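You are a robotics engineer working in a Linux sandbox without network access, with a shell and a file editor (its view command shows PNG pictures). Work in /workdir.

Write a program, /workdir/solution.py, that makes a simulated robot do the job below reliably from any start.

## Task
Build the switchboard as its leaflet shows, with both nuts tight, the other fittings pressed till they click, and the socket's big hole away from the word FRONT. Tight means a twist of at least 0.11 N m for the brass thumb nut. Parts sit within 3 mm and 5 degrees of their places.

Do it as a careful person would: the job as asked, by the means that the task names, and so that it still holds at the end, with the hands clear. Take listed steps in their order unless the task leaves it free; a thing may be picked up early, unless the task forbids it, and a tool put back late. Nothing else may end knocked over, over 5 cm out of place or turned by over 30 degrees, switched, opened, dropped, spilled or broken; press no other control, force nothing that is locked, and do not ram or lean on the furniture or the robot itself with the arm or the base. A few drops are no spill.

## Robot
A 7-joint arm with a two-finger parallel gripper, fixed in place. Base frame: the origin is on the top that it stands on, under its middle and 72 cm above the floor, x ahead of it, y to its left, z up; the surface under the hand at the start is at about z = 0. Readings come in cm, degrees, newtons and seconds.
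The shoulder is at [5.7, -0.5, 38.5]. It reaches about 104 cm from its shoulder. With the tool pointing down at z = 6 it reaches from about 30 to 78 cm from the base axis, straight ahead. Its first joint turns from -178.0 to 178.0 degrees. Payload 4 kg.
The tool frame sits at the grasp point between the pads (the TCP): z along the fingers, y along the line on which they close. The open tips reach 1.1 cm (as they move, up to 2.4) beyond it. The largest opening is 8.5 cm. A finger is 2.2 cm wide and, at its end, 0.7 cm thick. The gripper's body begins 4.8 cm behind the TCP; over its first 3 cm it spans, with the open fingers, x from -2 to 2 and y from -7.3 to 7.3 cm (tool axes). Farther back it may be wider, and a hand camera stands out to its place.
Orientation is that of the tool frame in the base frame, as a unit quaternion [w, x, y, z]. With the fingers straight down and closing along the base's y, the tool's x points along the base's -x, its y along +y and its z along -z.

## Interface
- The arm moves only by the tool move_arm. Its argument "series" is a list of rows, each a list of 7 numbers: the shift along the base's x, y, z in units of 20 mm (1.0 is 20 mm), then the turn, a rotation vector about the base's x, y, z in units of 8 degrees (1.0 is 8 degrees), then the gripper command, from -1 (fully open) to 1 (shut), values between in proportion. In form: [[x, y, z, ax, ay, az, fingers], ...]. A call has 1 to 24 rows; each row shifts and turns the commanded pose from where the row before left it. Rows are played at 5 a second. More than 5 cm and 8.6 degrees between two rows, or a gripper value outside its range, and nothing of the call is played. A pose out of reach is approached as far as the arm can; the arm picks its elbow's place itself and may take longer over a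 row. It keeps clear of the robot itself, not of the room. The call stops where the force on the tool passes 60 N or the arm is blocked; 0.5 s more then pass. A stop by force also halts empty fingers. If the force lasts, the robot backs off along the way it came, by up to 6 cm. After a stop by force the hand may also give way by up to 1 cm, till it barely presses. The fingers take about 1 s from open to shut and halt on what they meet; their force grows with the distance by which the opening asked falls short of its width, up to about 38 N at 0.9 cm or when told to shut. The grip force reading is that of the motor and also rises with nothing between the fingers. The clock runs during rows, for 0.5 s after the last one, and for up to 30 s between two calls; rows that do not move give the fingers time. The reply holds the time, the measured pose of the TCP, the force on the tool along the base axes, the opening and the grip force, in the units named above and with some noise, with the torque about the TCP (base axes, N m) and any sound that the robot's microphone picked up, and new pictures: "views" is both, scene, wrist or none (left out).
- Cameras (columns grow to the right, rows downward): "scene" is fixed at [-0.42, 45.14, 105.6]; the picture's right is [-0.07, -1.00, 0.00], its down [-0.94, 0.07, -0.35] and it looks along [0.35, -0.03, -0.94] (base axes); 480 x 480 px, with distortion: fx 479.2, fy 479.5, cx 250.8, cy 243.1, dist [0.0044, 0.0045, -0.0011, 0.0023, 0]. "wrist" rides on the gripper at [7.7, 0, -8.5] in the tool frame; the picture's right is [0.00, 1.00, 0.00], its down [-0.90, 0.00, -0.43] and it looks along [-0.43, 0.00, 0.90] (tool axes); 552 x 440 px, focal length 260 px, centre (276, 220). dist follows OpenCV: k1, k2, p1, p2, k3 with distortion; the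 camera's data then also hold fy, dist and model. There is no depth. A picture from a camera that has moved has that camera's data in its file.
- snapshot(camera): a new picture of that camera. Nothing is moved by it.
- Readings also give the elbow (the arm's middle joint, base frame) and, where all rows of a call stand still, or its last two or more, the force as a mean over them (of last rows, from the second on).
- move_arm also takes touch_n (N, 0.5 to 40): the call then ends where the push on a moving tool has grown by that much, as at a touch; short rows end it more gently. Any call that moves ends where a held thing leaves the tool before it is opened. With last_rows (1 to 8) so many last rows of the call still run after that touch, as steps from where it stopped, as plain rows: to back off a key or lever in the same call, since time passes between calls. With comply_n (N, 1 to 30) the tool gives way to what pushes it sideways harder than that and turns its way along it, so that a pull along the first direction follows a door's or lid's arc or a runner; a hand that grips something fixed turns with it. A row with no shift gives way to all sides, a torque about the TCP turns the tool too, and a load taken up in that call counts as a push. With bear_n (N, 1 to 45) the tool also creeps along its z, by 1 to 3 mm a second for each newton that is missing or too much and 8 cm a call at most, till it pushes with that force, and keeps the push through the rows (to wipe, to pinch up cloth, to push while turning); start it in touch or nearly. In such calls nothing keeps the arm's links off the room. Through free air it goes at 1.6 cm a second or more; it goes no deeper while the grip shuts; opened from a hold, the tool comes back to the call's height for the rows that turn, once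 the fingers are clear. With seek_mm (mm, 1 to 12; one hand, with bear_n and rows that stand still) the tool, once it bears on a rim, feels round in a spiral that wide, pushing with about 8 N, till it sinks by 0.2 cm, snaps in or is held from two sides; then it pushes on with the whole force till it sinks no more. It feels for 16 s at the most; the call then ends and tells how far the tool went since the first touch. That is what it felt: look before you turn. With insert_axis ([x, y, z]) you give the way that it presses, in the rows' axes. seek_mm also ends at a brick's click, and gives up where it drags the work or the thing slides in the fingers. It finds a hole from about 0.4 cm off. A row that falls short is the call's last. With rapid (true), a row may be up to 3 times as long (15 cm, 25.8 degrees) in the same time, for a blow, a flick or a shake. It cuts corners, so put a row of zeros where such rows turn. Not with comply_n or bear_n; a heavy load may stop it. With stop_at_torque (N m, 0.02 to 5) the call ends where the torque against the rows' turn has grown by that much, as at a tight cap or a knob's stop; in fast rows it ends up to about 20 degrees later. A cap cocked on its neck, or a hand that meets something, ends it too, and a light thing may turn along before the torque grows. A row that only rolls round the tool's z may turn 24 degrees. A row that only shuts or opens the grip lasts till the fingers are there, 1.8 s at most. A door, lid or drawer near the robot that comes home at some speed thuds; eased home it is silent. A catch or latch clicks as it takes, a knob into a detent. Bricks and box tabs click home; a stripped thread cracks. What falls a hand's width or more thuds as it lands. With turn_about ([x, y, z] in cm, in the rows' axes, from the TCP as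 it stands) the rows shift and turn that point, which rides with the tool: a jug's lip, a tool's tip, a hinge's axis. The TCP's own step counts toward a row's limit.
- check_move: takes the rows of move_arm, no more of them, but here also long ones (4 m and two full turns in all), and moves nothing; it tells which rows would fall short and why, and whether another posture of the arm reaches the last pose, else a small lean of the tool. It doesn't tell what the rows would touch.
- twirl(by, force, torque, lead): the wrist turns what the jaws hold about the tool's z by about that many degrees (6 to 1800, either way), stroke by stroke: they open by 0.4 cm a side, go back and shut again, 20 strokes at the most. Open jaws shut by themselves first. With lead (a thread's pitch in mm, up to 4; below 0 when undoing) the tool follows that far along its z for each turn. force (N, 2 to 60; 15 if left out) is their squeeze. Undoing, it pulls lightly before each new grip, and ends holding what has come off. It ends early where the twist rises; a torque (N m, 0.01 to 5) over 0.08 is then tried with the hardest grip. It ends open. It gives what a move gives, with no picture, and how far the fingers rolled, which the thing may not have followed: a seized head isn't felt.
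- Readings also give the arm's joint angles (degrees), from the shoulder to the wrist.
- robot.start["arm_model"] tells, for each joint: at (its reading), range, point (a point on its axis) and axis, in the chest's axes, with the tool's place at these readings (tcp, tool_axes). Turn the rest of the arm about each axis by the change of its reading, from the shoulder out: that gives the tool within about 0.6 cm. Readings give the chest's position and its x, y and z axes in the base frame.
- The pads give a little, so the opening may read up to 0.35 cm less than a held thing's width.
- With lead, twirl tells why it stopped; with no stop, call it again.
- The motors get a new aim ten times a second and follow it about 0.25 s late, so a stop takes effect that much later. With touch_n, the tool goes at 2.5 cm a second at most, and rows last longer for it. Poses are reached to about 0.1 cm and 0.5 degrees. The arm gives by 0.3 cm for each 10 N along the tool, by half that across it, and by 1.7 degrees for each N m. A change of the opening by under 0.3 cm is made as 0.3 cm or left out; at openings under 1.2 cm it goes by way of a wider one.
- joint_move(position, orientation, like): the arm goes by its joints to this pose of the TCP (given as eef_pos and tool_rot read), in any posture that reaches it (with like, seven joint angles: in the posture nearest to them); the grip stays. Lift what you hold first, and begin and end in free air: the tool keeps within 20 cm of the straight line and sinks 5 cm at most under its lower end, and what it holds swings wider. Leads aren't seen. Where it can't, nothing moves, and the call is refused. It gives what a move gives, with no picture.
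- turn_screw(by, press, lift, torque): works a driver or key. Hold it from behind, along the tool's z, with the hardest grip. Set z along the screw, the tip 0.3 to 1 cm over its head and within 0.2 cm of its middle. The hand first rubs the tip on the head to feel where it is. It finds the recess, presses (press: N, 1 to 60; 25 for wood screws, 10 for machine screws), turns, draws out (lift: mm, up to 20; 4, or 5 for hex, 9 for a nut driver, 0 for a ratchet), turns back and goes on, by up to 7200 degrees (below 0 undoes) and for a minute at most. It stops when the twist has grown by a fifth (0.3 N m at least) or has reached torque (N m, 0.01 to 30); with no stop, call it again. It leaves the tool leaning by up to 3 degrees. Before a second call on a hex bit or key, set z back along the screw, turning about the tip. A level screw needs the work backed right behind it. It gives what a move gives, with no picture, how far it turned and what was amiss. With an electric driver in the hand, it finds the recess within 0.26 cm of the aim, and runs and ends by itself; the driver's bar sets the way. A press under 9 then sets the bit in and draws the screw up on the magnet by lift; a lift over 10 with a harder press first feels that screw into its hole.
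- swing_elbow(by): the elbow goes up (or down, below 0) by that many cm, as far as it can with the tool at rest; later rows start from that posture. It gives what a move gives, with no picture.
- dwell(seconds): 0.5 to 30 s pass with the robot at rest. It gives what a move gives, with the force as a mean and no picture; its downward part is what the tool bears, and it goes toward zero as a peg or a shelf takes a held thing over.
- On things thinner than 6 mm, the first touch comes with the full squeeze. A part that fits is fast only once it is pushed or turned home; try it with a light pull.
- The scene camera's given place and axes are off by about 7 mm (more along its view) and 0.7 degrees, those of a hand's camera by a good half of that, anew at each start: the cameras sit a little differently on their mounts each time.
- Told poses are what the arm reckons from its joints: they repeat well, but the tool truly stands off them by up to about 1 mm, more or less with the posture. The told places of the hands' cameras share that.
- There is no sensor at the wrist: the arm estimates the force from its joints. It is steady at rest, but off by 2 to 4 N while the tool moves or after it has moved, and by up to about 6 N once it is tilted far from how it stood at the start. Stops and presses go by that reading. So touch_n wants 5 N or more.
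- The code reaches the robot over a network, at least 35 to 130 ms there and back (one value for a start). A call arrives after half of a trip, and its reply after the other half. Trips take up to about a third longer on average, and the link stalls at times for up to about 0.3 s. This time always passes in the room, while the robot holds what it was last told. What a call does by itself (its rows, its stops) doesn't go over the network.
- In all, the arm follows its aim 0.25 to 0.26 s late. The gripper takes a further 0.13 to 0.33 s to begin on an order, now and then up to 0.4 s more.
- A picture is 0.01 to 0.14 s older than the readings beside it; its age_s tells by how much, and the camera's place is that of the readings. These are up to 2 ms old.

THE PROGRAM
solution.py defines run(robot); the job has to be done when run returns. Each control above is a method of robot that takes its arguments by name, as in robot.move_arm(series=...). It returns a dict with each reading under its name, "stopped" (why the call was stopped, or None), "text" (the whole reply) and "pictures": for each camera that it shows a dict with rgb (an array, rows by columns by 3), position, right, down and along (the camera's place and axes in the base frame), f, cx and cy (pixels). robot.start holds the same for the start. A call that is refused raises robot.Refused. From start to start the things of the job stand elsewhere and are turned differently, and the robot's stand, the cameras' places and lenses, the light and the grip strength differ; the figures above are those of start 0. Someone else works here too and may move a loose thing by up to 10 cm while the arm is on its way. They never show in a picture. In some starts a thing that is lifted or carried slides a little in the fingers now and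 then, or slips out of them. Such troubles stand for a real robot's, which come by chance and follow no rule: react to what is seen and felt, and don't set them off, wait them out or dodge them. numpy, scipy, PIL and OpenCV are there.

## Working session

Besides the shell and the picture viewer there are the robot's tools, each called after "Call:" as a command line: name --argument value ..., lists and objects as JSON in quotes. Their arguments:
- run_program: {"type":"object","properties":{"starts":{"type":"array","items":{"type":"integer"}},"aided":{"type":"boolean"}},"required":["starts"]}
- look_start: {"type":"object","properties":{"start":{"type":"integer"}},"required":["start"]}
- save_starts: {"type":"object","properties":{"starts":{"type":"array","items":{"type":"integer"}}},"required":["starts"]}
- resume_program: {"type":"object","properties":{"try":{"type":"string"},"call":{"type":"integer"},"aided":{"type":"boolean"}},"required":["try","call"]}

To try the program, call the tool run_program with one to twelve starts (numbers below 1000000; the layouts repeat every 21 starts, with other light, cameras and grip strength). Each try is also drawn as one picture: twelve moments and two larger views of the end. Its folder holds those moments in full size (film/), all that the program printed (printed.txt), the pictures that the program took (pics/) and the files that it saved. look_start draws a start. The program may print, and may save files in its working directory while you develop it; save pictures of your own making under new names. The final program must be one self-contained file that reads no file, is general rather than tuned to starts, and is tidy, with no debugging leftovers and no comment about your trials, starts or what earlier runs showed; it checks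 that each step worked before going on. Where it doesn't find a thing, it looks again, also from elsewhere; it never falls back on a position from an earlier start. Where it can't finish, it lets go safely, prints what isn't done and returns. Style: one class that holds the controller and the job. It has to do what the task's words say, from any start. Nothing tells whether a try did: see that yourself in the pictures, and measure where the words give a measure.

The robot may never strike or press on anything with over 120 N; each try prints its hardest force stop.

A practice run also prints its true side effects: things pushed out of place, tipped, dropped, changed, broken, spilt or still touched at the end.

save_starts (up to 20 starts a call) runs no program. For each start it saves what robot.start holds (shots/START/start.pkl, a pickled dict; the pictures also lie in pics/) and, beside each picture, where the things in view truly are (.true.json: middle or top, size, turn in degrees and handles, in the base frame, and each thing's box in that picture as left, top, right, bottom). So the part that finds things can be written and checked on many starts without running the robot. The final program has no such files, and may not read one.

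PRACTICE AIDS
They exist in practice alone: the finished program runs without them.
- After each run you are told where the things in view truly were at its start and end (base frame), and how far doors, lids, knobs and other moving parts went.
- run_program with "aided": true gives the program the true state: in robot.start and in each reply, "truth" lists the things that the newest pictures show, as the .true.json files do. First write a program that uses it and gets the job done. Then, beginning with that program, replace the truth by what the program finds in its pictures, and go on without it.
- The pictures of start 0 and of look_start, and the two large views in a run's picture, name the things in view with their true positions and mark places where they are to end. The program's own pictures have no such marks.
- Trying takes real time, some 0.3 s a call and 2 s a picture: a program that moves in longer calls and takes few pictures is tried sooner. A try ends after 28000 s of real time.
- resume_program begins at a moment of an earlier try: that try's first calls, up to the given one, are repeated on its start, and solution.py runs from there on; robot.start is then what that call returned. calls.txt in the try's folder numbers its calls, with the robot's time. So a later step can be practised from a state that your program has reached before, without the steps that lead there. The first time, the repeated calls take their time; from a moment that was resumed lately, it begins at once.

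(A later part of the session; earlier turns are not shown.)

```bash
cd /workdir && sed -n 285,560p src/g_job.py
```

```text
        """Looks at the base from both sides, and turns its frame so that FRONT is at the front."""
        pictures = []
        for attempt in range(3):
            frame = self.base.pose
            ends = sorted((1, -1), key=lambda end: -self.aim[:3, 0] @ frame[:3, 0] * end)
            for end, side in zip(ends, (1, -1) if attempt % 2 else (-1, 1)):
                eye = apply(frame, [5 * end, (7 + 2 * attempt) * side, 23])
                pictures.append(self.look_from(eye, middle_of(self.base), bearing(frame[:3, 0] * end)))
            self.follow_assembly(pictures[-2:])
            front, back = np.nan_to_num([lettering(pictures, self.base, side) for side in (-1, 1)], nan=.2)
            if abs(front - back) > .12:
                if back > front:
                    self.base.pose = self.base.pose @ level(0, 0, 0, 180)
                return pictures
        raise RuntimeError('the word FRONT is not in sight')

    def missing(self, kind):
        """How many parts of a kind's family are still needed but not found."""
        family = family_of(kind)
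        return sum(step[0] in family for step in self.steps) - sum(part.kind in family for part in self.loose)

    def on_table(self, point):
        """Whether bare table has been seen next to a point that the arm can get to."""
        column, row = np.rint(cell_of(point)).astype(int)
        bare = self.free[0, max(row - 9, 0):row + 10, max(column - 9, 0):column + 10].sum()
        return abs(bearing(point - SHOULDER)) < 110 and bare > 40

    def take_stock(self, pictures, centre, radius, tumbled=False):
        """Adds the missing parts that some pictures show near a place; doubtful ones are kept as hints."""
        found = [find_long(kind, pictures, self.scenery(), centre, min(radius, 60))
                 for kind in LONG[1:] if self.missing(kind) > 0]
        kinds = [kind for kind in HANDLING if kind not in LONG and self.missing(kind) > 0]
        if kinds:
            self.update_map(pictures)
            plain = np.array([unexplained(picture, self.scenery()) for picture in pictures])
            trimmed = [plain & [over_table(picture, self.free) for picture in pictures]] if tumbled else []
            found += [identify(pictures, masks, self.scenery(), spot, kinds, tumbled) for masks in [plain, *trimmed]
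                      for spot in find_spots(pictures, masks, centre, radius) if self.on_table(spot)]
        found = [part for part in found if part and not stands_at(self.blocks, part)]
        for part in found:
            part.trust -= max(norm(middle_of(part) - middle_of(self.base)) - WORK_RADIUS, 0) / 20
        for part in sorted(found, key=lambda part: -part.trust):
            if not stands_at(self.loose, part) and (part.trust > SURE or not stands_at(self.decoys, part)):
                if part.trust > LIKELY and self.missing(part.kind) > 0:
                    self.loose.append(part)
                elif part.trust > 0 and not stands_at(self.hints, part):
                    self.hints.append(part)
        self.update_map(pictures)

    def forget(self, part):
        self.loose = [other for other in self.loose if other is not part]

    def candidates(self, kind):
        """The loose parts that may be of a kind, likeliest and nearest first."""
        parts = [part for part in self.loose
                 if part.kind == kind or (part.kind in family_of(kind) and part.pose[2, 2] < .9)]
        return sorted(parts, key=lambda part: (part.kind != kind, part.pose[2, 2] < .9,
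                                               norm(middle_of(part) - self.aim[:3, 3])))

    def search(self, kind, x):
        """Looks for a part where it was lost, at doubtful spots, all over the table and last on the assembly."""
        family = family_of(kind)
        if self.missing(kind) <= 0:
            self.hints = [part for part in self.loose if part.kind in family] + self.hints
            self.loose = [part for part in self.loose if part.kind not in family]
        leads = [*filter(None, [self.lost]), *[hint for hint in self.hints if hint.kind in family][:3]]
        self.lost, self.hints = None, [hint for hint in self.hints if hint.kind not in family]
        places = [middle_of(part) * [1, 1, 0] for part in leads]
        middle, first = bearing(middle_of(self.base) - SHOULDER), [*places, self.aim[:3, 3]][0]
        sweep = [SHOULDER * [1, 1, 0] + turn(Z * azimuth) @ X * radius
                 for radius, spacing in ((24, 40), (50, 26), (75, 20))
                 for azimuth in np.arange(middle - 80, middle + 81, spacing) if abs(azimuth) < 102]
        missing = self.missing(kind)
        for place in places + sorted(filter(self.on_table, sweep), key=lambda place: norm(place - first)):
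            across = turn(Z * bearing(place - SHOULDER)) @ Y
            pictures = [self.look_from(place + 28 * Z + side * across, place) for side in (-7, 7)]
            self.follow_assembly(pictures)
            self.take_stock(pictures, place, 24, tumbled=True)
            if self.missing(kind) < missing and self.candidates(kind):
                return
        if self.comb_assembly(kind, first):
            self.set_down(x)
        if not self.candidates(kind):
            raise RuntimeError(f'the {kind} is not in sight')

    def comb_assembly(self, kind, near):
        """Closes the fingers all over the assembly; tells whether they have caught a part that lies on or in it."""
        frame = self.base.pose
        least = 5.1 if kind in LONG else 1
        for rest in sorted(comb_places(kind, self.assembly()), key=lambda rest: norm(rest[:2, 3] - near[:2])):
            across = 90 * (rest[2, 3] < frame[2, 3] + RIM)
            tools = np.array([rest @ pose(tool_axes(across + heading), Z * (tip_reach(least) + .3))
                              for heading in (0, 180)])
            tool = tools[self.effort(tools).argmin()]
            above = shifted(tool, Z * (FACE_TOP + 4 - rest[2, 3]))
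            self.opening = OPEN
            if not self.travel(above, then=[tool]):
                continue
            if self.move([tool], step=.5, touch_n=10):
                self.set_fingers(0)
                if self.reply['grip_width'] > least:
                    self.held = new_thing(kind, rest)
                    self.grasp = SimpleNamespace(hold=inv(tool) @ rest, width=self.reply['grip_width'])
                    return self.move([above], step=.5)
                self.set_fingers(OPEN)
            self.move([above], step=2)
        return False

    def recognise(self, part):
        """Measures a part from close by; if it isn't there any more, looks round it and returns None."""
        pictures, others = [self.picture()], self.scenery(but=part)
        masks = [unexplained(picture, others) & (over_table(picture, self.free) | ~unexplained(picture, [part]))
                 for picture in pictures]
        self.forget(part)
        seen = new_thing(part.kind, part.pose)
        fit_edges(pictures, [seen], ON_TABLE, others, reaches=(7, 4, 3, 2))
        appraise(pictures, masks, seen)
        if part.kind in LONG:
            seen.trust = seen.agreement + min(seen.quality, .6) - seen.crowding
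        else:
            tumbled = bool(seen.trust < SURE or (part.kind not in NARROW and part.pose[2, 2] < .9))
            rival = identify(pictures, masks, others, middle_of(part), family_of(part.kind), tumbled)
            lead = 1.03 if rival and rival.kind == seen.kind else .9
            if rival and (seen.trust < LIKELY or merit(rival) > lead * merit(seen)):
                if rival.kind == 'knob' and rival.pose[:3, 2] @ seen.pose[:3, 2] < 0:
                    turn_over(rival)
                seen = rival
        if seen.trust > LIKELY - .2 * (part.kind == 'nut') or (seen.agreement > .5 and stands_at(self.decoys, seen)):
            self.loose.append(read_marks(pictures, seen))
            return seen
        self.decoys.append(part)
        missing = self.missing(part.kind)
        self.take_stock(pictures, middle_of(part), 14)
        self.lost = part if self.missing(part.kind) == missing else None
        return None

    def place_assembly(self, frames):
        """Puts the base and the grid, with all that is on them, level at two poses."""
        for root, frame, height in zip(self.roots(), frames, (0, RIM)):
            move_thing(root, level(*frame[:2, 3], height, bearing(frame[:3, 0])) @ inv(root.pose))

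    def follow_assembly(self, pictures):
        """Measures the base and the grid anew, as they slide a little under the work; tells whether they are there.

        Their edges repeat along the board, so the fit is begun from several places along it.
        """
        roots = self.roots()
        before, fits = [root.pose for root in roots], []
        for slide in np.linspace(-.8, .8, 9):
            self.place_assembly([before[-1] @ level(slide, 0)] * 2)
            fit_edges(pictures, roots, ASSEMBLY_SPREAD, [self.held] if self.held else [], reaches=(5, 3, 2))
            agreement = (roots[0].agreement + 2 * roots[-1].agreement) / 3
            fits.append((agreement - .02 * abs(slide), [root.pose for root in roots]))
        agreement, frames = max(fits, key=lambda fit: fit[0])
        self.place_assembly(frames if agreement > .4 else before)
        return agreement > .4

    # ----- Taking and setting down

    def seats(self, kind, x, hold):
        """The tool's poses that put a part, held so, home."""
        carrier = self.base if kind in ('terminal', 'grid', 'nut') else self.grid
        home = carrier.pose @ level(x, 0, HANDLING[kind].seat - carrier.pose[2, 3])
        spins = ONE_WAY if kind in NARROW else HANDLING[kind].spins
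        return np.array([home @ level(0, 0, 0, spin) for spin in spins]) @ inv(hold)

    def seat_costs(self, kind, seats, opening):
        way = HANDLING[kind]
        high = level(0, 0, way.hover - way.seat + 2) @ seats
        return (np.maximum(self.effort(seats), strain(high))
                + squeeze_cost(clearance(seats, opening, self.distances, []), 2))

    def plan_grasp(self, part, x):
        """The best way to take a part: so that it can be fitted, else so that it can be set down better."""
        grasps = grasps_of(part)
        tools = np.array([grasp.tool for grasp in grasps])
        holds = np.array([grasp.hold for grasp in grasps])
        starts = np.array([backed_off(tool) for tool in tools])
        costs = np.maximum(self.effort(tools), strain(starts))
        costs[(costs >= 50) | (table_room(tools, OPEN) < .6)] = np.inf
        costs += ([grasp.pitch ** 2 / 250 + abs(grasp.skew) for grasp in grasps]
                  + norm((polar(starts) - self.whereabouts())[:, 3:], axis=1) / 30)
        onward = rest_costs(part.kind, holds, OPEN).min(1)
        for index in np.flatnonzero(costs < np.inf):
            grasp = grasps[index]
            if grasp.final:
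                cost = self.seat_costs(part.kind, self.seats(part.kind, x, grasp.hold), grasp.opening).min()
                grasp.final = cost < 50
                onward[index] = cost if grasp.final else onward[index]
        costs += onward
        best = None
        for index in np.argsort(costs)[:150]:
            if costs[index] == np.inf or (best and costs[index] >= best.cost):
                break
            grasp = grasps[index]
            approach = np.array([backed_off(grasp.tool, gap) for gap in (0, 2, 4.5, STAND_OFF)])
            room = self.room(approach, grasp.opening, part).min()
            if room < .5 and (tight := self.room(approach, grasp.opening - .8, part).min()) > room + .1:
                grasp.opening, room = grasp.opening - .8, tight
            grasp.cost = costs[index] + squeeze_cost(room) + 150 * (room < .1)
            if not best or grasp.cost < best.cost:
                best = grasp
        return best

    def fetch(self, kind, x):
        """Ends with a part of a kind held so that it can be fitted."""
        for round_ in range(1, 25):
            if self.lost or not self.candidates(kind):
                self.search(kind, x)
            part = self.candidates(kind)[0]
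            if round_ % 8 == 0:
                self.forget(part)
                self.lost = part
                continue
            grasp = self.plan_grasp(part, x)
            if not grasp:
                raise RuntimeError(f'the {kind} is out of reach')
            self.opening = grasp.opening
            if not self.travel(backed_off(grasp.tool), then=[grasp.tool], look=True):
                continue
            part = self.recognise(part)
            if not any(part is other for other in self.candidates(kind)):
                continue
            grasp = self.plan_grasp(part, x)
            near = grasp and within(self.aim, backed_off(grasp.tool), 3.5, 25)
            if near and self.in_reach([backed_off(grasp.tool, 5), grasp.tool]) and self.take(part, grasp):
                if grasp.final:
                    return
                self.set_down(x)
        raise RuntimeError(f'the {kind} could not be taken')

    def take(self, part, grasp):
        """Closes the fingers on a part and lifts it; tells whether they hold what was expected."""
        self.opening = grasp.opening
        self.move([backed_off(grasp.tool, 5)], step=2.5)
        if not self.move([grasp.tool], step=.5, touch_n=10) and not within(self.tool, grasp.tool, .3, 3):
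            self.refused = np.array([*self.refused, grasp.tool])
            raise RuntimeError(f'the fingers met something on the way to the {part.kind}')
        self.set_fingers(0)
        width = self.reply['grip_width']
        across = (part.kind == 'regulator' and grasp.final and self.module_widths
                  and width > np.median(self.module_widths) + .055)
        if across or not -.4 < width - grasp.width < (.25 if grasp.final else .7):
            part.pose = part.pose @ level(0, 0, 0, 90 * bool(across))
            self.let_go(grasp.opening)
            return False
        if part.kind in NARROW and grasp.final:
            self.module_widths.append(width)
        error = inv(self.tool) @ grasp.tool
        grasp.hold = grasp.first_hold = shifted(grasp.hold, error[:3, 3] * [1, 0, 1])
        self.forget(part)
        self.held, self.grasp = part, grasp
        raised = shifted(self.aim, .8 * Z)
        self.move([raised, backed_off(raised, 2.5 / max(-raised[2, 2], .6))], step=1.5)
        if self.height_over(grasp.tool) < 1:
            self.blocks.append(part)
            self.let_go(grasp.opening)
        return bool(self.held)

    def let_go(self, opening):
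        """Opens the fingers and draws them back."""
        self.held = None
        self.set_fingers(opening)
        self.move([shifted(backed_off(self.aim, 4), 1.5 * Z)], step=2)

    def plan_set_down(self, x):
        """Where to set the held part down: on bare table, upright if it can be, and easy to take again."""
        part, hold, opening = self.held, self.grasp.hold, opening_for(self.grasp.width)
        spots = np.array([SHOULDER * [1, 1, 0] + turn(Z * azimuth) @ X * radius
                          for radius in range(30, 68, 5) for azimuth in range(-90, 91, 5)])
        room = room_at(spots + 2 * Z, self.distances, self.scenery() + self.blocks)
        costs = (norm(spots - middle_of(part), axis=1) + norm(spots - middle_of(self.base), axis=1)) / 12
        costs += 3 * np.maximum(9 - room, 0)
        chosen = [index for index in np.argsort(costs) if room[index] > 3.5][:60 if part.kind in LONG else 25]
        rest_cost = rest_costs(part.kind, hold[None], opening)[0]
        tilt, quarters = rests_of(part.kind)[rest_cost.argmin()]
```

```bash
cd /workdir && cat src/a_geometry.py src/b_shapes.py src/c_robot.py
```

```text
"""Builds the switchboard as its leaflet shows.

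Lengths are in cm, angles in degrees, and poses are 4 x 4 matrices in the robot's base frame.
A part's frame has its origin in the middle of its underside, x along the board (to the right as
seen from FRONT), y away from FRONT and z up.
"""
from contextlib import suppress
from functools import lru_cache
from itertools import product
from types import SimpleNamespace

import cv2
import numpy as np
from scipy.spatial.transform import Rotation

# ---------------------------------------------------------------------------------------------
# Poses

X, Y, Z = np.eye(3)
inv = np.linalg.inv
norm = np.linalg.norm


def pose(rotation=np.eye(3), position=(0, 0, 0)):
    matrix = np.eye(4)
    matrix[:3, :3], matrix[:3, 3] = rotation, position
    return matrix


def turn(vector):
    """The rotation matrix of a rotation vector."""
    return cv2.Rodrigues(np.radians(np.asarray(vector, float)))[0]


def turns(vectors):
    return Rotation.from_rotvec(vectors, degrees=True).as_matrix()


def turn_between(start, end):
    """The rotation vector, in the outer frame, that leads from one pose to another."""
    return Rotation.from_matrix(end[:3, :3] @ start[:3, :3].T).as_rotvec(degrees=True)


def level(x, y, z=0., yaw=0.):
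    return pose(turn(Z * yaw), (x, y, z))


def nudge(change):
    """The pose of three shifts and a rotation vector."""
    return pose(turn(change[3:6]), change[:3])


def shifted(frame, offset):
    return pose(frame[:3, :3], frame[:3, 3] + offset)


def apply(frame, points):
    return np.asarray(points) @ frame[:3, :3].T + frame[:3, 3]


def bearing(vector):
    return np.degrees(np.arctan2(vector[1], vector[0]))


def wrap(angle):
    return (angle + 180) % 360 - 180


# ---------------------------------------------------------------------------------------------
# The shapes of the parts: stacks of upright prisms with a colour each

WOOD, WHITE, DARK, GREY, ORANGE, RED, BRASS, BROWN, ANY = range(9)
SLOT = 2.35
FLOOR, RIM, GRID_TOP, STUD_TOP, FACE_TOP = 1.65, 5.6, 6.4, 7.4, 7.8
STUD_X, NUT_PITCH, NUT_TURNS = 12.4, .07, 6
BODY, FACE = 2.2, 3.6


def block(length, width, bottom, top, colour, x=0., y=0.):
    corners = np.array([[-1, -1], [1, -1], [1, 1], [-1, 1]]) * [length / 2, width / 2] + [x, y]
    return SimpleNamespace(outline=corners, bottom=bottom, top=top, colour=colour)


def disc(diameter, bottom, top, colour, x=0., y=0.):
    sides = 16 if diameter > 1 else 8
    angles = (np.arange(sides) + .5) * 2 * np.pi / sides
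    corners = np.c_[np.cos(angles), np.sin(angles)] * diameter / 2 / np.cos(np.pi / sides) ** .7 + [x, y]
    return SimpleNamespace(outline=corners, bottom=bottom, top=top, colour=colour)


def frame_of(length, width, window_length, window_width, bottom, top, colour):
    rail, end = (width - window_width) / 2, (length - window_length) / 2
    return ([block(end, width, bottom, top, colour, x=side * (length - end) / 2) for side in (-1, 1)]
            + [block(window_length, rail, bottom, top, colour, y=side * (width - rail) / 2) for side in (-1, 1)])


def module(length, colour=WHITE):
    return [block(length - .43, 3.99, 0, BODY, DARK), block(length, 4.48, BODY, FACE, colour)]


def inside(points, low, high):
    return ((points[:, None] > low) & (points[:, None] < high)).all(2).any(1)


def build_shape(solids):
    """The faces, short pieces of edge and bounding boxes of a list of prisms; flat ones are marks."""
    faces, pieces, low, high = [], [], [], []
    for index, solid in enumerate(solids):
        count = len(solid.outline)
        lower, upper = (np.c_[solid.outline, np.full(count, z)] for z in (solid.bottom, solid.top))
        normals = np.cross(np.roll(upper, -1, 0) - upper, Z)
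        normals /= norm(normals, axis=1, keepdims=True)
        low.append(lower.min(0))
        high.append(upper.max(0))
        edges = []
        for i, j in zip(range(count), np.roll(range(count), -1)):
            if solid.top == solid.bottom:
                edges.append((upper[i], upper[j], Z, Z, False))
                continue
            faces.append((np.array([lower[i], lower[j], upper[j], upper[i]]), normals[i], index))
            edges += [(upper[i], upper[j], Z, normals[i], False), (lower[i], lower[j], -Z, normals[i], False),
                      (lower[j], upper[j], normals[i], normals[j], count > 4)]
        faces += [(upper, Z, index)] + [(lower, -Z, index)] * (solid.top > solid.bottom)
        for start, end, first, second, smooth in edges:
            length = norm(end - start)
            cuts = np.linspace(0, 1, 1 + int(np.ceil(length / (.8 if length < 6 else 1.5))))
            along = start + (end - start) * (cuts if count > 4 else .06 + .88 * cuts)[:, None]
            pieces += [(a, b, first, second, smooth, index) for a, b in zip(along, along[1:])]
    low, high = np.array(low), np.array(high)
    start, end, first, second, smooth, owner = map(np.array, zip(*pieces))
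    boxy = np.array([len(solid.outline) == 4 for solid in solids])
    covered = [inside((start + end) / 2 + .03 * way, low[boxy], high[boxy])
               for way in (first - second, second - first, first + second)]
    keep = ~(covered[0] | covered[1]) | covered[2]
    return SimpleNamespace(
        normals=np.array([face[1] for face in faces]), face_owner=np.array([face[2] for face in faces]),
        face_start=np.cumsum([0] + [len(face[0]) for face in faces]), low=low, high=high, boxy=boxy,
        colours=np.array([solid.colour for solid in solids]),
        start=start[keep], end=end[keep], first=first[keep], second=second[keep], smooth=smooth[keep],
        owner=owner[keep], middle=(low.min(0) + high.max(0)) / 2, size=high.max(0) - low.min(0),
        corners=np.vstack([face[0] for face in faces]))


SOLIDS = {
    'base': [block(32, 8.4, 0, 1.2, ANY), block(21.9, 4.8, 1.2, FLOOR, WHITE),
             *frame_of(28.2, 5.6, 21.9, 4.8, 1.2, RIM, WHITE),
             *[disc(.42, RIM, STUD_TOP, ANY, x=x) for x in (-STUD_X, STUD_X)]],
    'grid': [*frame_of(28, 5.5, 9 * SLOT - .24, 4.06, 0, .8, GREY),
             *[block(.24, 4.06, 0, .8, GREY, x=(bar - 4.5) * SLOT) for bar in (1, 2, 3, 5, 6, 8)],
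             *[disc(.6, .8, .8, DARK, x=x) for x in (-STUD_X, STUD_X)]],
    'cover': frame_of(28.6, 5.8, 21.26, 4.68, 0, 1.3, BROWN),
    'terminal': [block(5.4, 2.2, 0, 1.5, ORANGE),
                 *[disc(.69, 1.5, 1.5, BRASS, x, y) for x in (-1.8, 0, 1.8) for y in (-.55, .55)]],
    'nut': [disc(2.08, 0, .9, BRASS), disc(.52, .9, .9, DARK)],
    'rocker': [*module(2.23), block(1.8, 3.8, FACE, 3.83, WHITE)],
    'indicator': [*module(2.23), block(1.33, 2.74, FACE, 3.72, RED)],
    'charger': [*module(2.23, DARK), *[block(length, width, FACE, FACE, colour, y=y) for y in (-.86, .86)
                                       for length, width, colour in ((1.5, .64, ANY), (1.22, .4, DARK))]],
    'regulator': [*module(4.59), disc(.55, FACE, 4.7, ANY),
                  *[disc(.24, FACE, FACE, DARK, 1.87 * np.cos(a), 1.87 * np.sin(a)) for a in np.arange(8) * np.pi / 4]],
    'socket': [*module(4.59), disc(.72, FACE, FACE, DARK, 0, 1.1),
               *[disc(.55, FACE, FACE, DARK, x, -.7) for x in (-.95, .95)]],
    'knob': [disc(2.66, 0, 1.5, GREY)],
}
SHAPES = {kind: build_shape(solids) for kind, solids in SOLIDS.items()}
ROUND = ('nut', 'knob')
LONG = ('base', 'grid', 'cover')
NARROW = ('rocker', 'indicator', 'charger')
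WIDE = ('regulator', 'socket')
SHALLOW = ('terminal', 'cover', 'knob')


def family_of(kind):
    """The kinds that look like this one unless their faces show."""
    return next((family for family in (('rocker', 'indicator'), WIDE) if kind in family), (kind,))


@lru_cache(None)
def resting(kind, tilt):
    """The pose in which a part, tilted by this rotation vector, lies on the table with its middle over the origin."""
    frame = pose(turn(tilt))
    middle = apply(frame, SHAPES[kind].middle)
    return shifted(frame, [-middle[0], -middle[1], -apply(frame, SHAPES[kind].corners)[:, 2].min()])


# ---------------------------------------------------------------------------------------------
# The arm and the hand

SHOULDER = np.array([6., 0., 38.48])
UPPER_ARM, FOREARM, HAND = 42.08, 31.44, 30.95
OPEN = 8.53
CAMERA = np.array([7.7, 0., -8.5])
STAND = np.array([(-20., -12., 5.8), (11.3, 20.3, 8.8)])
JOINT_AXES = (Z, Y, -Z, Y, -Z, Y, -Z)
JOINT_COMFORT = np.array([(-125, -8, -110, 0, -112, -28, -168), (125, 122, 110, 146, 112, 116, 168)])
LINK_LENGTHS = (0, UPPER_ARM, 0, FOREARM, 0, HAND, 0)


def tip_reach(opening):
    """How far the finger tips lie beyond the tool frame."""
    return np.sqrt(5.75 ** 2 - (3.7 - (OPEN - opening) / 2) ** 2) - 3.3


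def tool_axes(heading, pitch=0.):
    """The hand with its camera side towards a heading, its fingers lifted that way by the pitch."""
    return turn(Z * heading) @ turn(-Y * pitch) @ np.diag([1., -1., -1.])


def finger_pieces(opening):
    """Half thickness and outline (y, z in the tool frame) of a finger's pad, its back and its links."""
    y, z = opening / 2, tip_reach(opening)
    return [(1.1, [(y, z), (y + .7, z), (y + .7, z - 3.75), (y, z - 3.75)]),
            (.8, [(y + .7, z - .4), (y + 1.3, z - 1.2), (y + 1.4, z - 3.4), (y + 2.9, z - 4.5), (y + .2, z - 4.5)]),
            (1.5, [(y + .2, z - 4.1), (y + 3.1, z - 4.6), (max(y + 3.1, 6.), -6.), (6.8, -8.5), (.7, -7.7)])]


def hand_balls(opening):
    """Balls (x, y, z, radius in the tool frame) that cover the hand; the first twelve are the fingers' ends."""
    y, z = opening / 2, tip_reach(opening)
    finger = [(.6, y + .35, z - .5, .5), (.4, y + .65, z - 1.6, .75), (.4, y + .65, z - 2.9, .75),
              (.4, y + 1.7, z - 5.4, 1.4), (.4, 5.3, -7.3, 1.6)]
    return np.array([(i * x, j * y, z, radius) for x, y, z, radius in finger for i in (-1, 1) for j in (-1, 1)]
                    + [(0, 0, -10.4, 5.6), (0, 0, -15, 3.8)] + [(0, 0, -z, 4.7) for z in (19, 23, 27, HAND)]
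                    + [(8.3, 0, -9.7, 2.5)] + [(5.5, y, -15.5, 2.5) for y in (-3, 0, 3)])


def carried(tools, points):
    """Where points of the tool frame are for each of several poses."""
    return points @ tools[:, :3, :3].transpose(0, 2, 1) + tools[:, None, :3, 3]


def table_room(tools, opening):
    """How high the hand, but for the fingers' ends, stays over the table."""
    balls = hand_balls(opening)[12:]
    return (carried(tools, balls[:, :3])[..., 2] - balls[:, 3]).min(1)


def polar(tools):
    """Poses as the wrist's azimuth and radius, the tool's height, its lean (two angles) and its twist."""
    wrist = tools[:, :3, 3] - HAND * tools[:, :3, 2] - SHOULDER
    azimuth = bearing(wrist.T)
    local = turns(np.outer(-azimuth, Z)) @ tools[:, :3, :3] @ tool_axes(0)
    twist = np.degrees(np.arctan2(local[:, 1, 0] - local[:, 0, 1], local[:, 0, 0] + local[:, 1, 1]))
    lean = Rotation.from_matrix(local @ turns(np.outer(-twist, Z))).as_rotvec(degrees=True)
    return np.c_[azimuth, norm(wrist[:, :2], axis=1), tools[:, 2, 3], lean[:, :2], twist]


def from_polar(rows):
    around = turns(np.outer(rows[:, 0], Z))
    tools = np.tile(np.eye(4), (len(rows), 1, 1))
    tools[:, :3, :3] = around @ turns(rows[:, 3:6] * [1, 1, 0]) @ turns(np.outer(rows[:, 5], Z)) @ tool_axes(0)
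    tools[:, :3, 3] = SHOULDER + around[:, :, 0] * rows[:, 1:2] + HAND * tools[:, :3, 2]
    tools[:, 2, 3] = rows[:, 2]
    return tools


def forearm(tools):
    """The places of the wrist and of the raised elbow."""
    wrist = tools[:, :3, 3] - HAND * tools[:, :3, 2]
    distance = norm(wrist - SHOULDER, axis=1, keepdims=True)
    line = (wrist - SHOULDER) / distance
    up = Z - line * line[:, 2:]
    along = np.clip((UPPER_ARM ** 2 - FOREARM ** 2 + distance ** 2) / 2 / distance, 0, UPPER_ARM)
    return wrist, SHOULDER + along * line + np.sqrt(UPPER_ARM ** 2 - along ** 2) * up / norm(up, axis=1, keepdims=True)


def droop(tools):
    """How far the hand bends down from the line of the raised forearm, in the arm's plane."""
    wrist, elbow = forearm(tools)
    side = np.cross(Z, wrist - SHOULDER)
    sine = (np.cross(wrist - elbow, tools[:, :3, 2]) * side).sum(1) / norm(side, axis=1) / FOREARM
    return np.degrees(np.arcsin(np.clip(sine, -1, 1)))


def strain(tools):
    """How awkward poses are for the arm: 0 is easy, 50 and more is out of reach."""
    wrist, elbow = forearm(tools)
    distance = norm(wrist - SHOULDER, axis=1)
    bend = np.degrees(np.arccos(np.clip(((wrist - elbow) * tools[:, :3, 2]).sum(1) / FOREARM, -1, 1)))
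    azimuth, radius, *_, twist = polar(tools).T
    ahead = ((elbow - SHOULDER) * (wrist - SHOULDER))[:, :2].sum(1) / radius
    nearest = np.hypot(radius, np.maximum(np.abs(wrist[:, 2] + 1.5 - SHOULDER[2]) - 1.5, 0))
    slack = np.array([(nearest - 24.7) / 2, 72.6 - distance, (radius - 17) / 3, ahead / 3, (108 - bend) / 8,
                      (droop(tools) + 20) / 10, (101 - np.abs(azimuth)) / 2, (160 - np.abs(twist)) / 15])
    return (np.maximum(3 - slack, 0) + 50 * (slack < 0)).sum(0) + np.abs(twist) / 60


def links(joints):
    """The places and axes of the joints at some angles, and the pose of the arm's end."""
    frame, places, axes = pose(position=SHOULDER), [], []
    for angle, axis, length in zip(joints, JOINT_AXES, LINK_LENGTHS):
        places.append(frame[:3, 3])
        axes.append(frame[:3, :3] @ axis)
        frame = frame @ pose(turn(axis * angle)) @ pose(position=Z * length)
    return np.array(places), np.array(axes), frame


def postures(joints, path):
    """The joints' angles and places along a path, for an arm that follows it by the smallest steps."""
    angles, spots = [], []
    for goal in path @ inv(path[0]) @ links(joints)[2]:
        for _ in range(2):
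            places, axes, end = links(joints)
            slope = np.c_[np.cross(axes, end[:3, 3] - places) / 100, axes]
            miss = np.r_[np.degrees((goal - end)[:3, 3] / 100), turn_between(end, goal)]
            joints = joints + slope @ np.linalg.solve(slope.T @ slope + 1e-5 * np.eye(6), miss)
        angles.append(joints)
        spots.append(places)
    return np.array(angles), np.array(spots)


def difference(start, end):
    """The distance and the angle between two poses."""
    return norm(end[:3, 3] - start[:3, 3]), norm(turn_between(start, end))


def within(start, end, distance, angle):
    return bool((np.array(difference(start, end)) <= (distance, angle)).all())


def trace(corners):
    """Poses, a row apart, along straight lines between corners in polar terms."""
    rows = [corners[:1]]
    for start, end in zip(corners, corners[1:]):
        azimuth, radius, height, *lean, twist = end - start
        sweep = np.radians(azimuth) * (max(start[1], end[1]) + norm(start[3:5]) / 2)
        count = max((norm([sweep, radius, 1.5 * height]) + norm(lean) * .3) / 4.4, norm([*lean, azimuth + twist]) / 8)
        rows.append(np.linspace(start, end, int(np.ceil(count)) + 1)[1:])
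    return from_polar(np.vstack(rows))
```

```bash
cd /workdir && cat src/d_vision.py
```

```text
# ---------------------------------------------------------------------------------------------
# Colours. A pixel is described by log green, log red/green and log green/blue, each less the
# table's value. Every row is one look of a material: its share, mean and spread.

LOOKS = np.array([
    (WOOD, .65, -.05, 0, 0, .2, .025, .075), (WOOD, .22, -.45, .04, .1, .25, .035, .09),
    (WOOD, .04, -1.1, .12, .15, .4, .07, .16), (WOOD, .09, .15, -.03, -.15, .15, .03, .08),
    (WHITE, .6, .33, -.21, -.57, .24, .03, .07), (WHITE, .27, -.1, -.17, -.48, .27, .04, .08),
    (WHITE, .13, -.42, -.11, -.36, .35, .05, .11),
    (DARK, .55, -.76, -.21, -.6, .27, .04, .08), (DARK, .45, -1.4, -.06, -.3, .45, .1, .22),
    (GREY, .75, 0, -.23, -.62, .2, .03, .07), (GREY, .25, -.7, -.15, -.47, .44, .05, .11),
    (ORANGE, .65, -.1, .35, .56, .25, .06, .27), (ORANGE, .35, -.8, .55, .88, .3, .11, .28),
    (RED, .45, -1.7, 1.15, -.13, .4, .25, .2), (RED, .55, -.9, .6, -.25, .4, .25, .25),
    (BRASS, .45, -.2, .06, .72, .22, .04, .18), (BRASS, .3, -.8, .23, .88, .4, .1, .3),
    (BRASS, .17, .16, .01, .5, .2, .035, .15), (BRASS, .08, .6, -.15, 0, .15, .08, .3),
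    (BRASS, .06, .72, -.22, -.55, .12, .04, .12), (BRASS, .15, -1.8, .23, .15, .3, .05, .25),
    (BROWN, .75, -.42, .04, -.29, .23, .055, .11), (BROWN, .25, -1.3, .2, -.05, .42, .09, .22),
])
TONE_LOW, TONE_STEP, TONE_COUNT = np.array([-2.6, -.45, -1.]), np.array([.1, .02, .04]), np.array([38, 80, 60])


def colour_tables():
    """For each tone: the evidence for each colour against the background, and the chance that it is not the table."""
    tones = (TONE_LOW + TONE_STEP * np.indices(TONE_COUNT).reshape(3, -1).T).astype(np.float32)
    density = np.full((ANY, len(tones)), .003, np.float32)
    for colour, share, *look in LOOKS:
        mean, spread = np.array(look[:3]), np.array(look[3:])
        density[int(colour)] += share * np.exp(-.5 * (((tones - mean) / spread) ** 2).sum(1)) / spread.prod() / 15.7
    other = .25 * density[1:].mean(0)
    background = .75 * density[WOOD] + other
    foreign = other / background
    evidence = np.clip(np.log(density / background), -2, 2) / 2
    evidence[WOOD] = -.6 * foreign
    return np.vstack([evidence, 0 * foreign]).astype(np.float32), foreign.astype(np.float32)


EVIDENCE, FOREIGN = colour_tables()


def table_tone(tones, guess=None):
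    """The tone of the table's wood among a picture's pixels."""
    tones = tones[::4, ::4].reshape(-1, 3)
    if guess is None:
        warm = tones[(tones[:, 2] > .45) & (tones[:, 1] > .08) & (tones[:, 0] > 4)]
        guess = np.median(warm if len(warm) else tones, 0)
    for _ in range(3):
        near = tones[(np.abs(tones - guess) < (.6, .05, .15)).all(1)]
        if len(near) > 600:
            guess = np.array([np.percentile(near[:, 0], 60), *np.median(near[:, 1:], 0)])
    return guess


def tones_of(rgb):
    red, green, blue = cv2.split(np.log(cv2.GaussianBlur(rgb.astype(np.float32), (0, 0), .6) + 6))
    return cv2.merge([green, red - green, green - blue])


# ---------------------------------------------------------------------------------------------
# Pictures


def develop(shot, tool, opening, lens, wood):
    """Prepares a picture of the hand's camera for measuring."""
    left, _, right = np.linalg.svd(np.array([shot['right'], shot['down'], shot['along']]).T)
    rgb = np.asarray(shot['rgb'])
    tones = tones_of(rgb)
    wood = table_tone(tones, wood)
    steps = np.clip(np.rint((tones - (wood + TONE_LOW).astype(np.float32)) / TONE_STEP.astype(np.float32)),
                    0, TONE_COUNT - 1).astype(np.int32)
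    picture = SimpleNamespace(
        shot=shot, rgb=rgb, wood=wood, tool=tool, opening=opening, told=pose(left @ right, shot['position']),
        focal=shot['f'], centre=np.array([shot['cx'], shot['cy']]) - .5,
        tone=(steps[..., 0] * TONE_COUNT[1] + steps[..., 1]) * TONE_COUNT[2] + steps[..., 2])
    mount(picture, lens)
    return picture


def mount(picture, lens):
    """Corrects the camera's told place by its measured offset, and masks the fingers."""
    picture.camera = picture.told @ lens
    picture.inverse = inv(picture.camera)
    hand = np.zeros(picture.tone.shape, np.uint8)
    for (half, outline), side in product(finger_pieces(picture.opening), (-1, 1)):
        corners = apply(picture.tool, [(x, side * y, z) for x in (-half, half) for y, z in outline])
        cv2.fillConvexPoly(hand, cv2.convexHull(subpixels(project(picture, corners))), 1, shift=4)
    hand[-16:] = 1
    picture.clear = cv2.dilate(hand, np.ones((5, 5), np.uint8)) == 0


def project(picture, points):
    local = apply(picture.inverse, points)
    return local[..., :2] / np.maximum(local[..., 2:], .5) * picture.focal + picture.centre


def scale_at(picture, point):
    """Pixels per cm at a point."""
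    return picture.focal / max(apply(picture.inverse, point)[2], .5)


def sample(image, pixels, outside=0., method=cv2.INTER_LINEAR):
    """An image's values at an array of pixels with two leading axes."""
    return cv2.remap(image, pixels.astype(np.float32), None, method, borderValue=outside)


def in_view(picture, points, margin=0):
    pixels = np.rint(project(picture, points)).astype(int)
    size = np.array(picture.clear.shape[::-1])
    within = ((pixels >= margin) & (pixels < size - margin)).all(-1) & (apply(picture.inverse, points)[..., 2] > 3)
    pixels = np.clip(pixels, 0, size - 1)
    return within & picture.clear[pixels[..., 1], pixels[..., 0]]


def subpixels(pixels):
    return np.rint(np.clip(pixels, -3e4, 3e4) * 16).astype(np.int32)


def paint(image, picture, thing, origin=(0, 0), zoom=1.):
    """Draws a thing's colour numbers into an image whose corner lies at a pixel of the picture."""
    shape = thing.shape
    eye = (picture.camera[:3, 3] - thing.pose[:3, 3]) @ thing.pose[:3, :3]
    depth = np.maximum(shape.low[:, 2] - eye[2], eye[2] - shape.high[:, 2])[shape.face_owner]
    pixels = subpixels((project(picture, apply(thing.pose, shape.corners)) - origin + .5) * zoom - .5)
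    facing = ((eye - shape.corners[shape.face_start[:-1]]) * shape.normals).sum(1) > 0
    order = np.lexsort((shape.normals[:, 2], -depth))
    for face in order[facing[order]]:
        cv2.fillConvexPoly(image, pixels[shape.face_start[face]:shape.face_start[face + 1]],
                           int(shape.colours[shape.face_owner[face]]), shift=4)
    return image


def window(picture, things, margin, zoom):
    """A magnified window on some things: its corner in the picture and, for each of its pixels, the picture's pixel."""
    pixels = project(picture, np.vstack([apply(thing.pose, thing.shape.corners) for thing in things]))
    low = np.clip(pixels.min(0) - margin, -60, 600)
    size = np.ceil((np.clip(pixels.max(0) + margin, low + 2, 620) - low) * zoom).astype(int)
    return low, np.dstack(np.meshgrid(*[(np.arange(n) + .5) / zoom - .5 for n in size])) + low


def unexplained(picture, things, margin=2):
    """The pixels that show neither the fingers nor one of these things."""
    image = np.zeros(picture.clear.shape, np.uint8)
    for thing in things:
        if (apply(picture.inverse @ thing.pose, thing.shape.corners)[:, 2] > 2).all():
            paint(image, picture, thing)
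    return picture.clear & (cv2.dilate(image, np.ones((2 * margin + 1,) * 2, np.uint8)) == 0)


def new_thing(kind, frame):
    return SimpleNamespace(kind=kind, shape=SHAPES[kind], pose=frame, agreement=0., trust=0., riders=[])


def move_thing(thing, motion):
    for member in [thing, *thing.riders]:
        member.pose = motion @ member.pose


def middle_of(thing):
    return apply(thing.pose, thing.shape.middle)


# ---------------------------------------------------------------------------------------------
# Matching a part's colours to pictures


def match(pictures, masks, guesses, radius):
    """Slides each guessed thing over the table, up to a radius, to where its colours fit the pictures best.

    All guesses lie at about one place. They come back best first.
    """
    centre = middle_of(guesses[0])
    span = np.linspace(-radius, radius, 2 * int(radius / .24) + 1)
    offsets = np.array([(x, y, 0) for x in span for y in span if np.hypot(x, y) < 1.1 * radius])
    totals = np.zeros((len(guesses), len(offsets)), np.float32)
    for picture, mask in zip(pictures, masks):
        scale = scale_at(picture, centre)
        zoom = 5 / scale
        low, lookup = window(picture, guesses[::len(guesses) // 12 + 1], .8 * scale, zoom)
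        images = np.array([paint(np.zeros(lookup.shape[:2], np.uint8), picture, guess, low, zoom) for guess in guesses])
        near = np.array([cv2.dilate(image, np.ones((5, 5), np.uint8)) > 0 for image in images])
        slides = project(picture, centre + offsets) - project(picture, centre)
        for colour in range(ANY):
            chosen = (images == colour) & near
            used = chosen.any(0)
            if used.any():
                patches = sample(EVIDENCE[colour][picture.tone] * mask, lookup[used] + slides[:, None])
                totals += chosen[:, used].astype(np.float32) @ patches.T
    for guess, total in zip(guesses, totals):
        guess.pose, guess.score = shifted(guess.pose, offsets[total.argmax()]), total.max()
    return sorted(guesses, key=lambda guess: -guess.score)


def appraise(pictures, masks, thing):
    """Rates how well a thing's colours fit the pictures.

    score: the evidence in square cm; quality: its mean over the thing; sight: the share of the
    thing in view; crowding: the share of its surroundings that is neither table nor explained.
    """
    score = area = whole = rim_score = rim_area = 0
    for picture, mask in zip(pictures, masks):
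        scale = scale_at(picture, middle_of(thing))
        low, lookup = window(picture, [thing], .6 * scale, 12 / scale)
        image = paint(np.zeros(lookup.shape[:2], np.uint8), picture, thing, low, 12 / scale)
        tone = sample(picture.tone.astype(np.float32), lookup, method=cv2.INTER_NEAREST).astype(int)
        shown = sample(mask.astype(np.uint8), lookup, method=cv2.INTER_NEAREST) > 0
        rim = (cv2.dilate(image, np.ones((11, 11), np.uint8)) > 0) & (image == 0) & shown
        own = (image > 0) & (image != ANY)
        score += EVIDENCE[image[own & shown], tone[own & shown]].sum()
        area += (own & shown).sum()
        whole += own.sum()
        rim_score += FOREIGN[tone[rim]].sum()
        rim_area += rim.sum()
    thing.score, thing.quality = (score - .6 * rim_score) / 144 / len(pictures), score / (area + 1)
    thing.sight, thing.crowding = area / (whole + 1), rim_score / (rim_area + 1)
    thing.trust = min(thing.quality, .6) + thing.agreement - thing.crowding - 2 * max(0, .6 - thing.sight)
    return thing


def brightness(picture, points):
    """The log brightness at some points; NaN at those out of view."""
    values = sample(picture.rgb, project(picture, points)[None])[0, :, 1]
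    return np.where(in_view(picture, points), np.log(values + 6.), np.nan)


# ---------------------------------------------------------------------------------------------
# Fitting a part's edges to pictures


def hidden(points, eye, thing, skip=None):
    """Which points a thing's boxes hide from an eye; each point's own box may be skipped."""
    frame, shape = inv(thing.pose), thing.shape
    start = apply(frame, points)[:, None]
    ray = apply(frame, eye) - start + 1e-9
    margin = np.where(shape.boxy, .015, .08 * (shape.high - shape.low)[:, 0])[:, None] * [1, 1, 0] + [0, 0, .015]
    near, far = (shape.low + margin - start) / ray, (shape.high - margin - start) / ray
    enter, leave = np.minimum(near, far).max(2), np.maximum(near, far).min(2)
    hit = (leave > np.maximum(enter, 0)) & (enter < 1) & (shape.high[:, 2] > shape.low[:, 2])
    if skip is not None:
        hit[np.arange(len(points)), skip] = False
    return hit.any(1)


def find_edges(picture, thing, others, reach):
    """Looks up to some pixels across each visible piece of a thing's edges for the edge in the picture.

    Returns the pieces' middles in the thing's frame, the pixels found, the directions across and weights.
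    """
    shape, eye = thing.shape, picture.camera[:3, 3]
    middle = (shape.start + shape.end) / 2
    ray = apply(inv(thing.pose), eye) - middle
    first, second = (ray * shape.first).sum(1) > 0, (ray * shape.second).sum(1) > 0
    points = apply(thing.pose, middle)
    use = np.where(shape.smooth, first != second, first | second) & in_view(picture, points, 5)
    use[use] = ~hidden(points[use], eye, thing, shape.owner[use])
    for other in others:
        if other is not thing and use.any():
            use[use] = ~hidden(points[use], eye, other)
    start, end = (project(picture, apply(thing.pose, ends[use])) for ends in (shape.start, shape.end))
    if not len(start):
        return np.zeros((0, 3)), start, start, np.zeros(0)
    along = end - start
    length = norm(along, axis=1) + 1e-9
    across = along[:, ::-1] * [-1, 1] / length[:, None]
    steps = np.arange(-reach - 1, reach + 1.01, .5)
    pixels = (start[:, None, None] + np.linspace(.1, .9, 5)[:, None, None] * along[:, None, None]
              + steps[:, None] * across[:, None, None]).reshape(-1, len(steps), 2)
    profile = sample(picture.rgb, pixels, method=cv2.INTER_CUBIC).reshape(len(start), 5, -1, 3).mean(1)
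    profile = profile @ np.array([[.3, .5, .2], [1.2, -1.2, 0], [0, 1.2, -1.2]]).T * 120 / np.exp(picture.wood[0])
    slope = norm(profile[:, 2:] - profile[:, :-2], axis=2)
    steps = steps[2:-2]
    peak = (slope[:, 1:-1] >= slope[:, :-2]) & (slope[:, 1:-1] > slope[:, 2:])
    centre = project(picture, points[use])
    inner = project(picture, apply(thing.pose, (shape.low + shape.high)[shape.owner[use]] / 2)) - centre
    inward = np.sign((inner * across).sum(1))[:, None]
    beside = np.rint(centre[:, None] + (steps + 1.5 * inward)[..., None] * across[:, None]).astype(int)
    beside = np.clip(beside, 0, np.array(picture.tone.shape[::-1]) - 1)
    own = EVIDENCE[shape.colours[shape.owner[use]][:, None], picture.tone[beside[..., 1], beside[..., 0]]]
    appeal = peak * np.sqrt(slope[:, 1:-1]) * np.exp(-(steps / reach) ** 2) * (1.6 + own)
    rows, best = np.arange(len(start)), appeal.argmax(1)
    before, top, after = (slope[rows, best + k] for k in range(3))
    offset = steps[best] + np.clip(.25 * (before - after) / np.minimum(before - 2 * top + after, -1e-6), -.5, .5)
    weight = np.clip((top - 3) / 15, 0, 1) * (appeal.max(1) > 0) * np.minimum(length / 6, 1)
    return middle[use], centre + offset[:, None] * across, across, weight


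def fit_edges(pictures, things, spread, others=(), axes=np.eye(3), reaches=(4, 3, 2, 2), lens=None):
    """Moves things, each with its riders, till their edges lie on those of the pictures.

    spread: how far they are expected to be off, as shifts and turns along some axes. Given a lens,
    the camera's offset is fitted along with them, and returned.
    """
    count = 6 * len(things)
    stiffness = 1 / np.r_[np.tile(spread, len(things)), [1e-6] * 6 if lens is None else [.7] * 3 + [1.] * 3] ** 2
    moved = np.zeros(count + 6)
    members = [(index, member) for index, thing in enumerate(things) for member in [thing, *thing.riders]]
    scenery = [*others, *[member for _, member in members]]
    for reach in reaches:
        found = [(picture, index, member, find_edges(picture, member, scenery, reach))
                 for picture in pictures for index, member in members]
        for _ in range(3):
            hessian, gradient = np.diag(stiffness), stiffness * moved
            agreeing, total = np.zeros((2, len(things)))
            for picture, index, member, (local, pixels, across, weight) in found:
                points = apply(member.pose, local)
                seen = apply(picture.inverse, points)
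                miss = ((project(picture, points) - pixels) * across).sum(1)
                slope = np.c_[across, -(across * seen[:, :2]).sum(1) / seen[:, 2]] * picture.focal / seen[:, 2:]
                push = slope @ picture.camera[:3, :3].T
                jacobian = np.zeros((len(miss), count + 6))
                jacobian[:, 6 * index:6 * index + 6] = np.c_[
                    push @ axes, np.radians(np.cross(points - middle_of(things[index]), push)) @ axes]
                jacobian[:, count:] = -np.c_[slope, np.radians(np.cross(seen, slope))]
                belief = weight / (1 + (miss / max(.5, reach / 4)) ** 2)
                hessian += jacobian.T @ (jacobian * belief[:, None])
                gradient += jacobian.T @ (belief * miss)
                agreeing[index] += (weight * (np.abs(miss) < 1)).sum()
                total[index] += np.minimum(1, weight + .3).sum()
            step = -np.linalg.solve(hessian, gradient)
            moved += step
            for index, thing in enumerate(things):
                pivot = pose(axes, middle_of(thing))
                move_thing(thing, pivot @ nudge(step[6 * index:6 * index + 6]) @ inv(pivot))
                thing.agreement = agreeing[index] / (total[index] + 1)
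            if lens is not None:
                lens = lens @ nudge(step[count:])
                for picture in pictures:
                    picture.camera = picture.told @ lens
                    picture.inverse = inv(picture.camera)
    return lens
```

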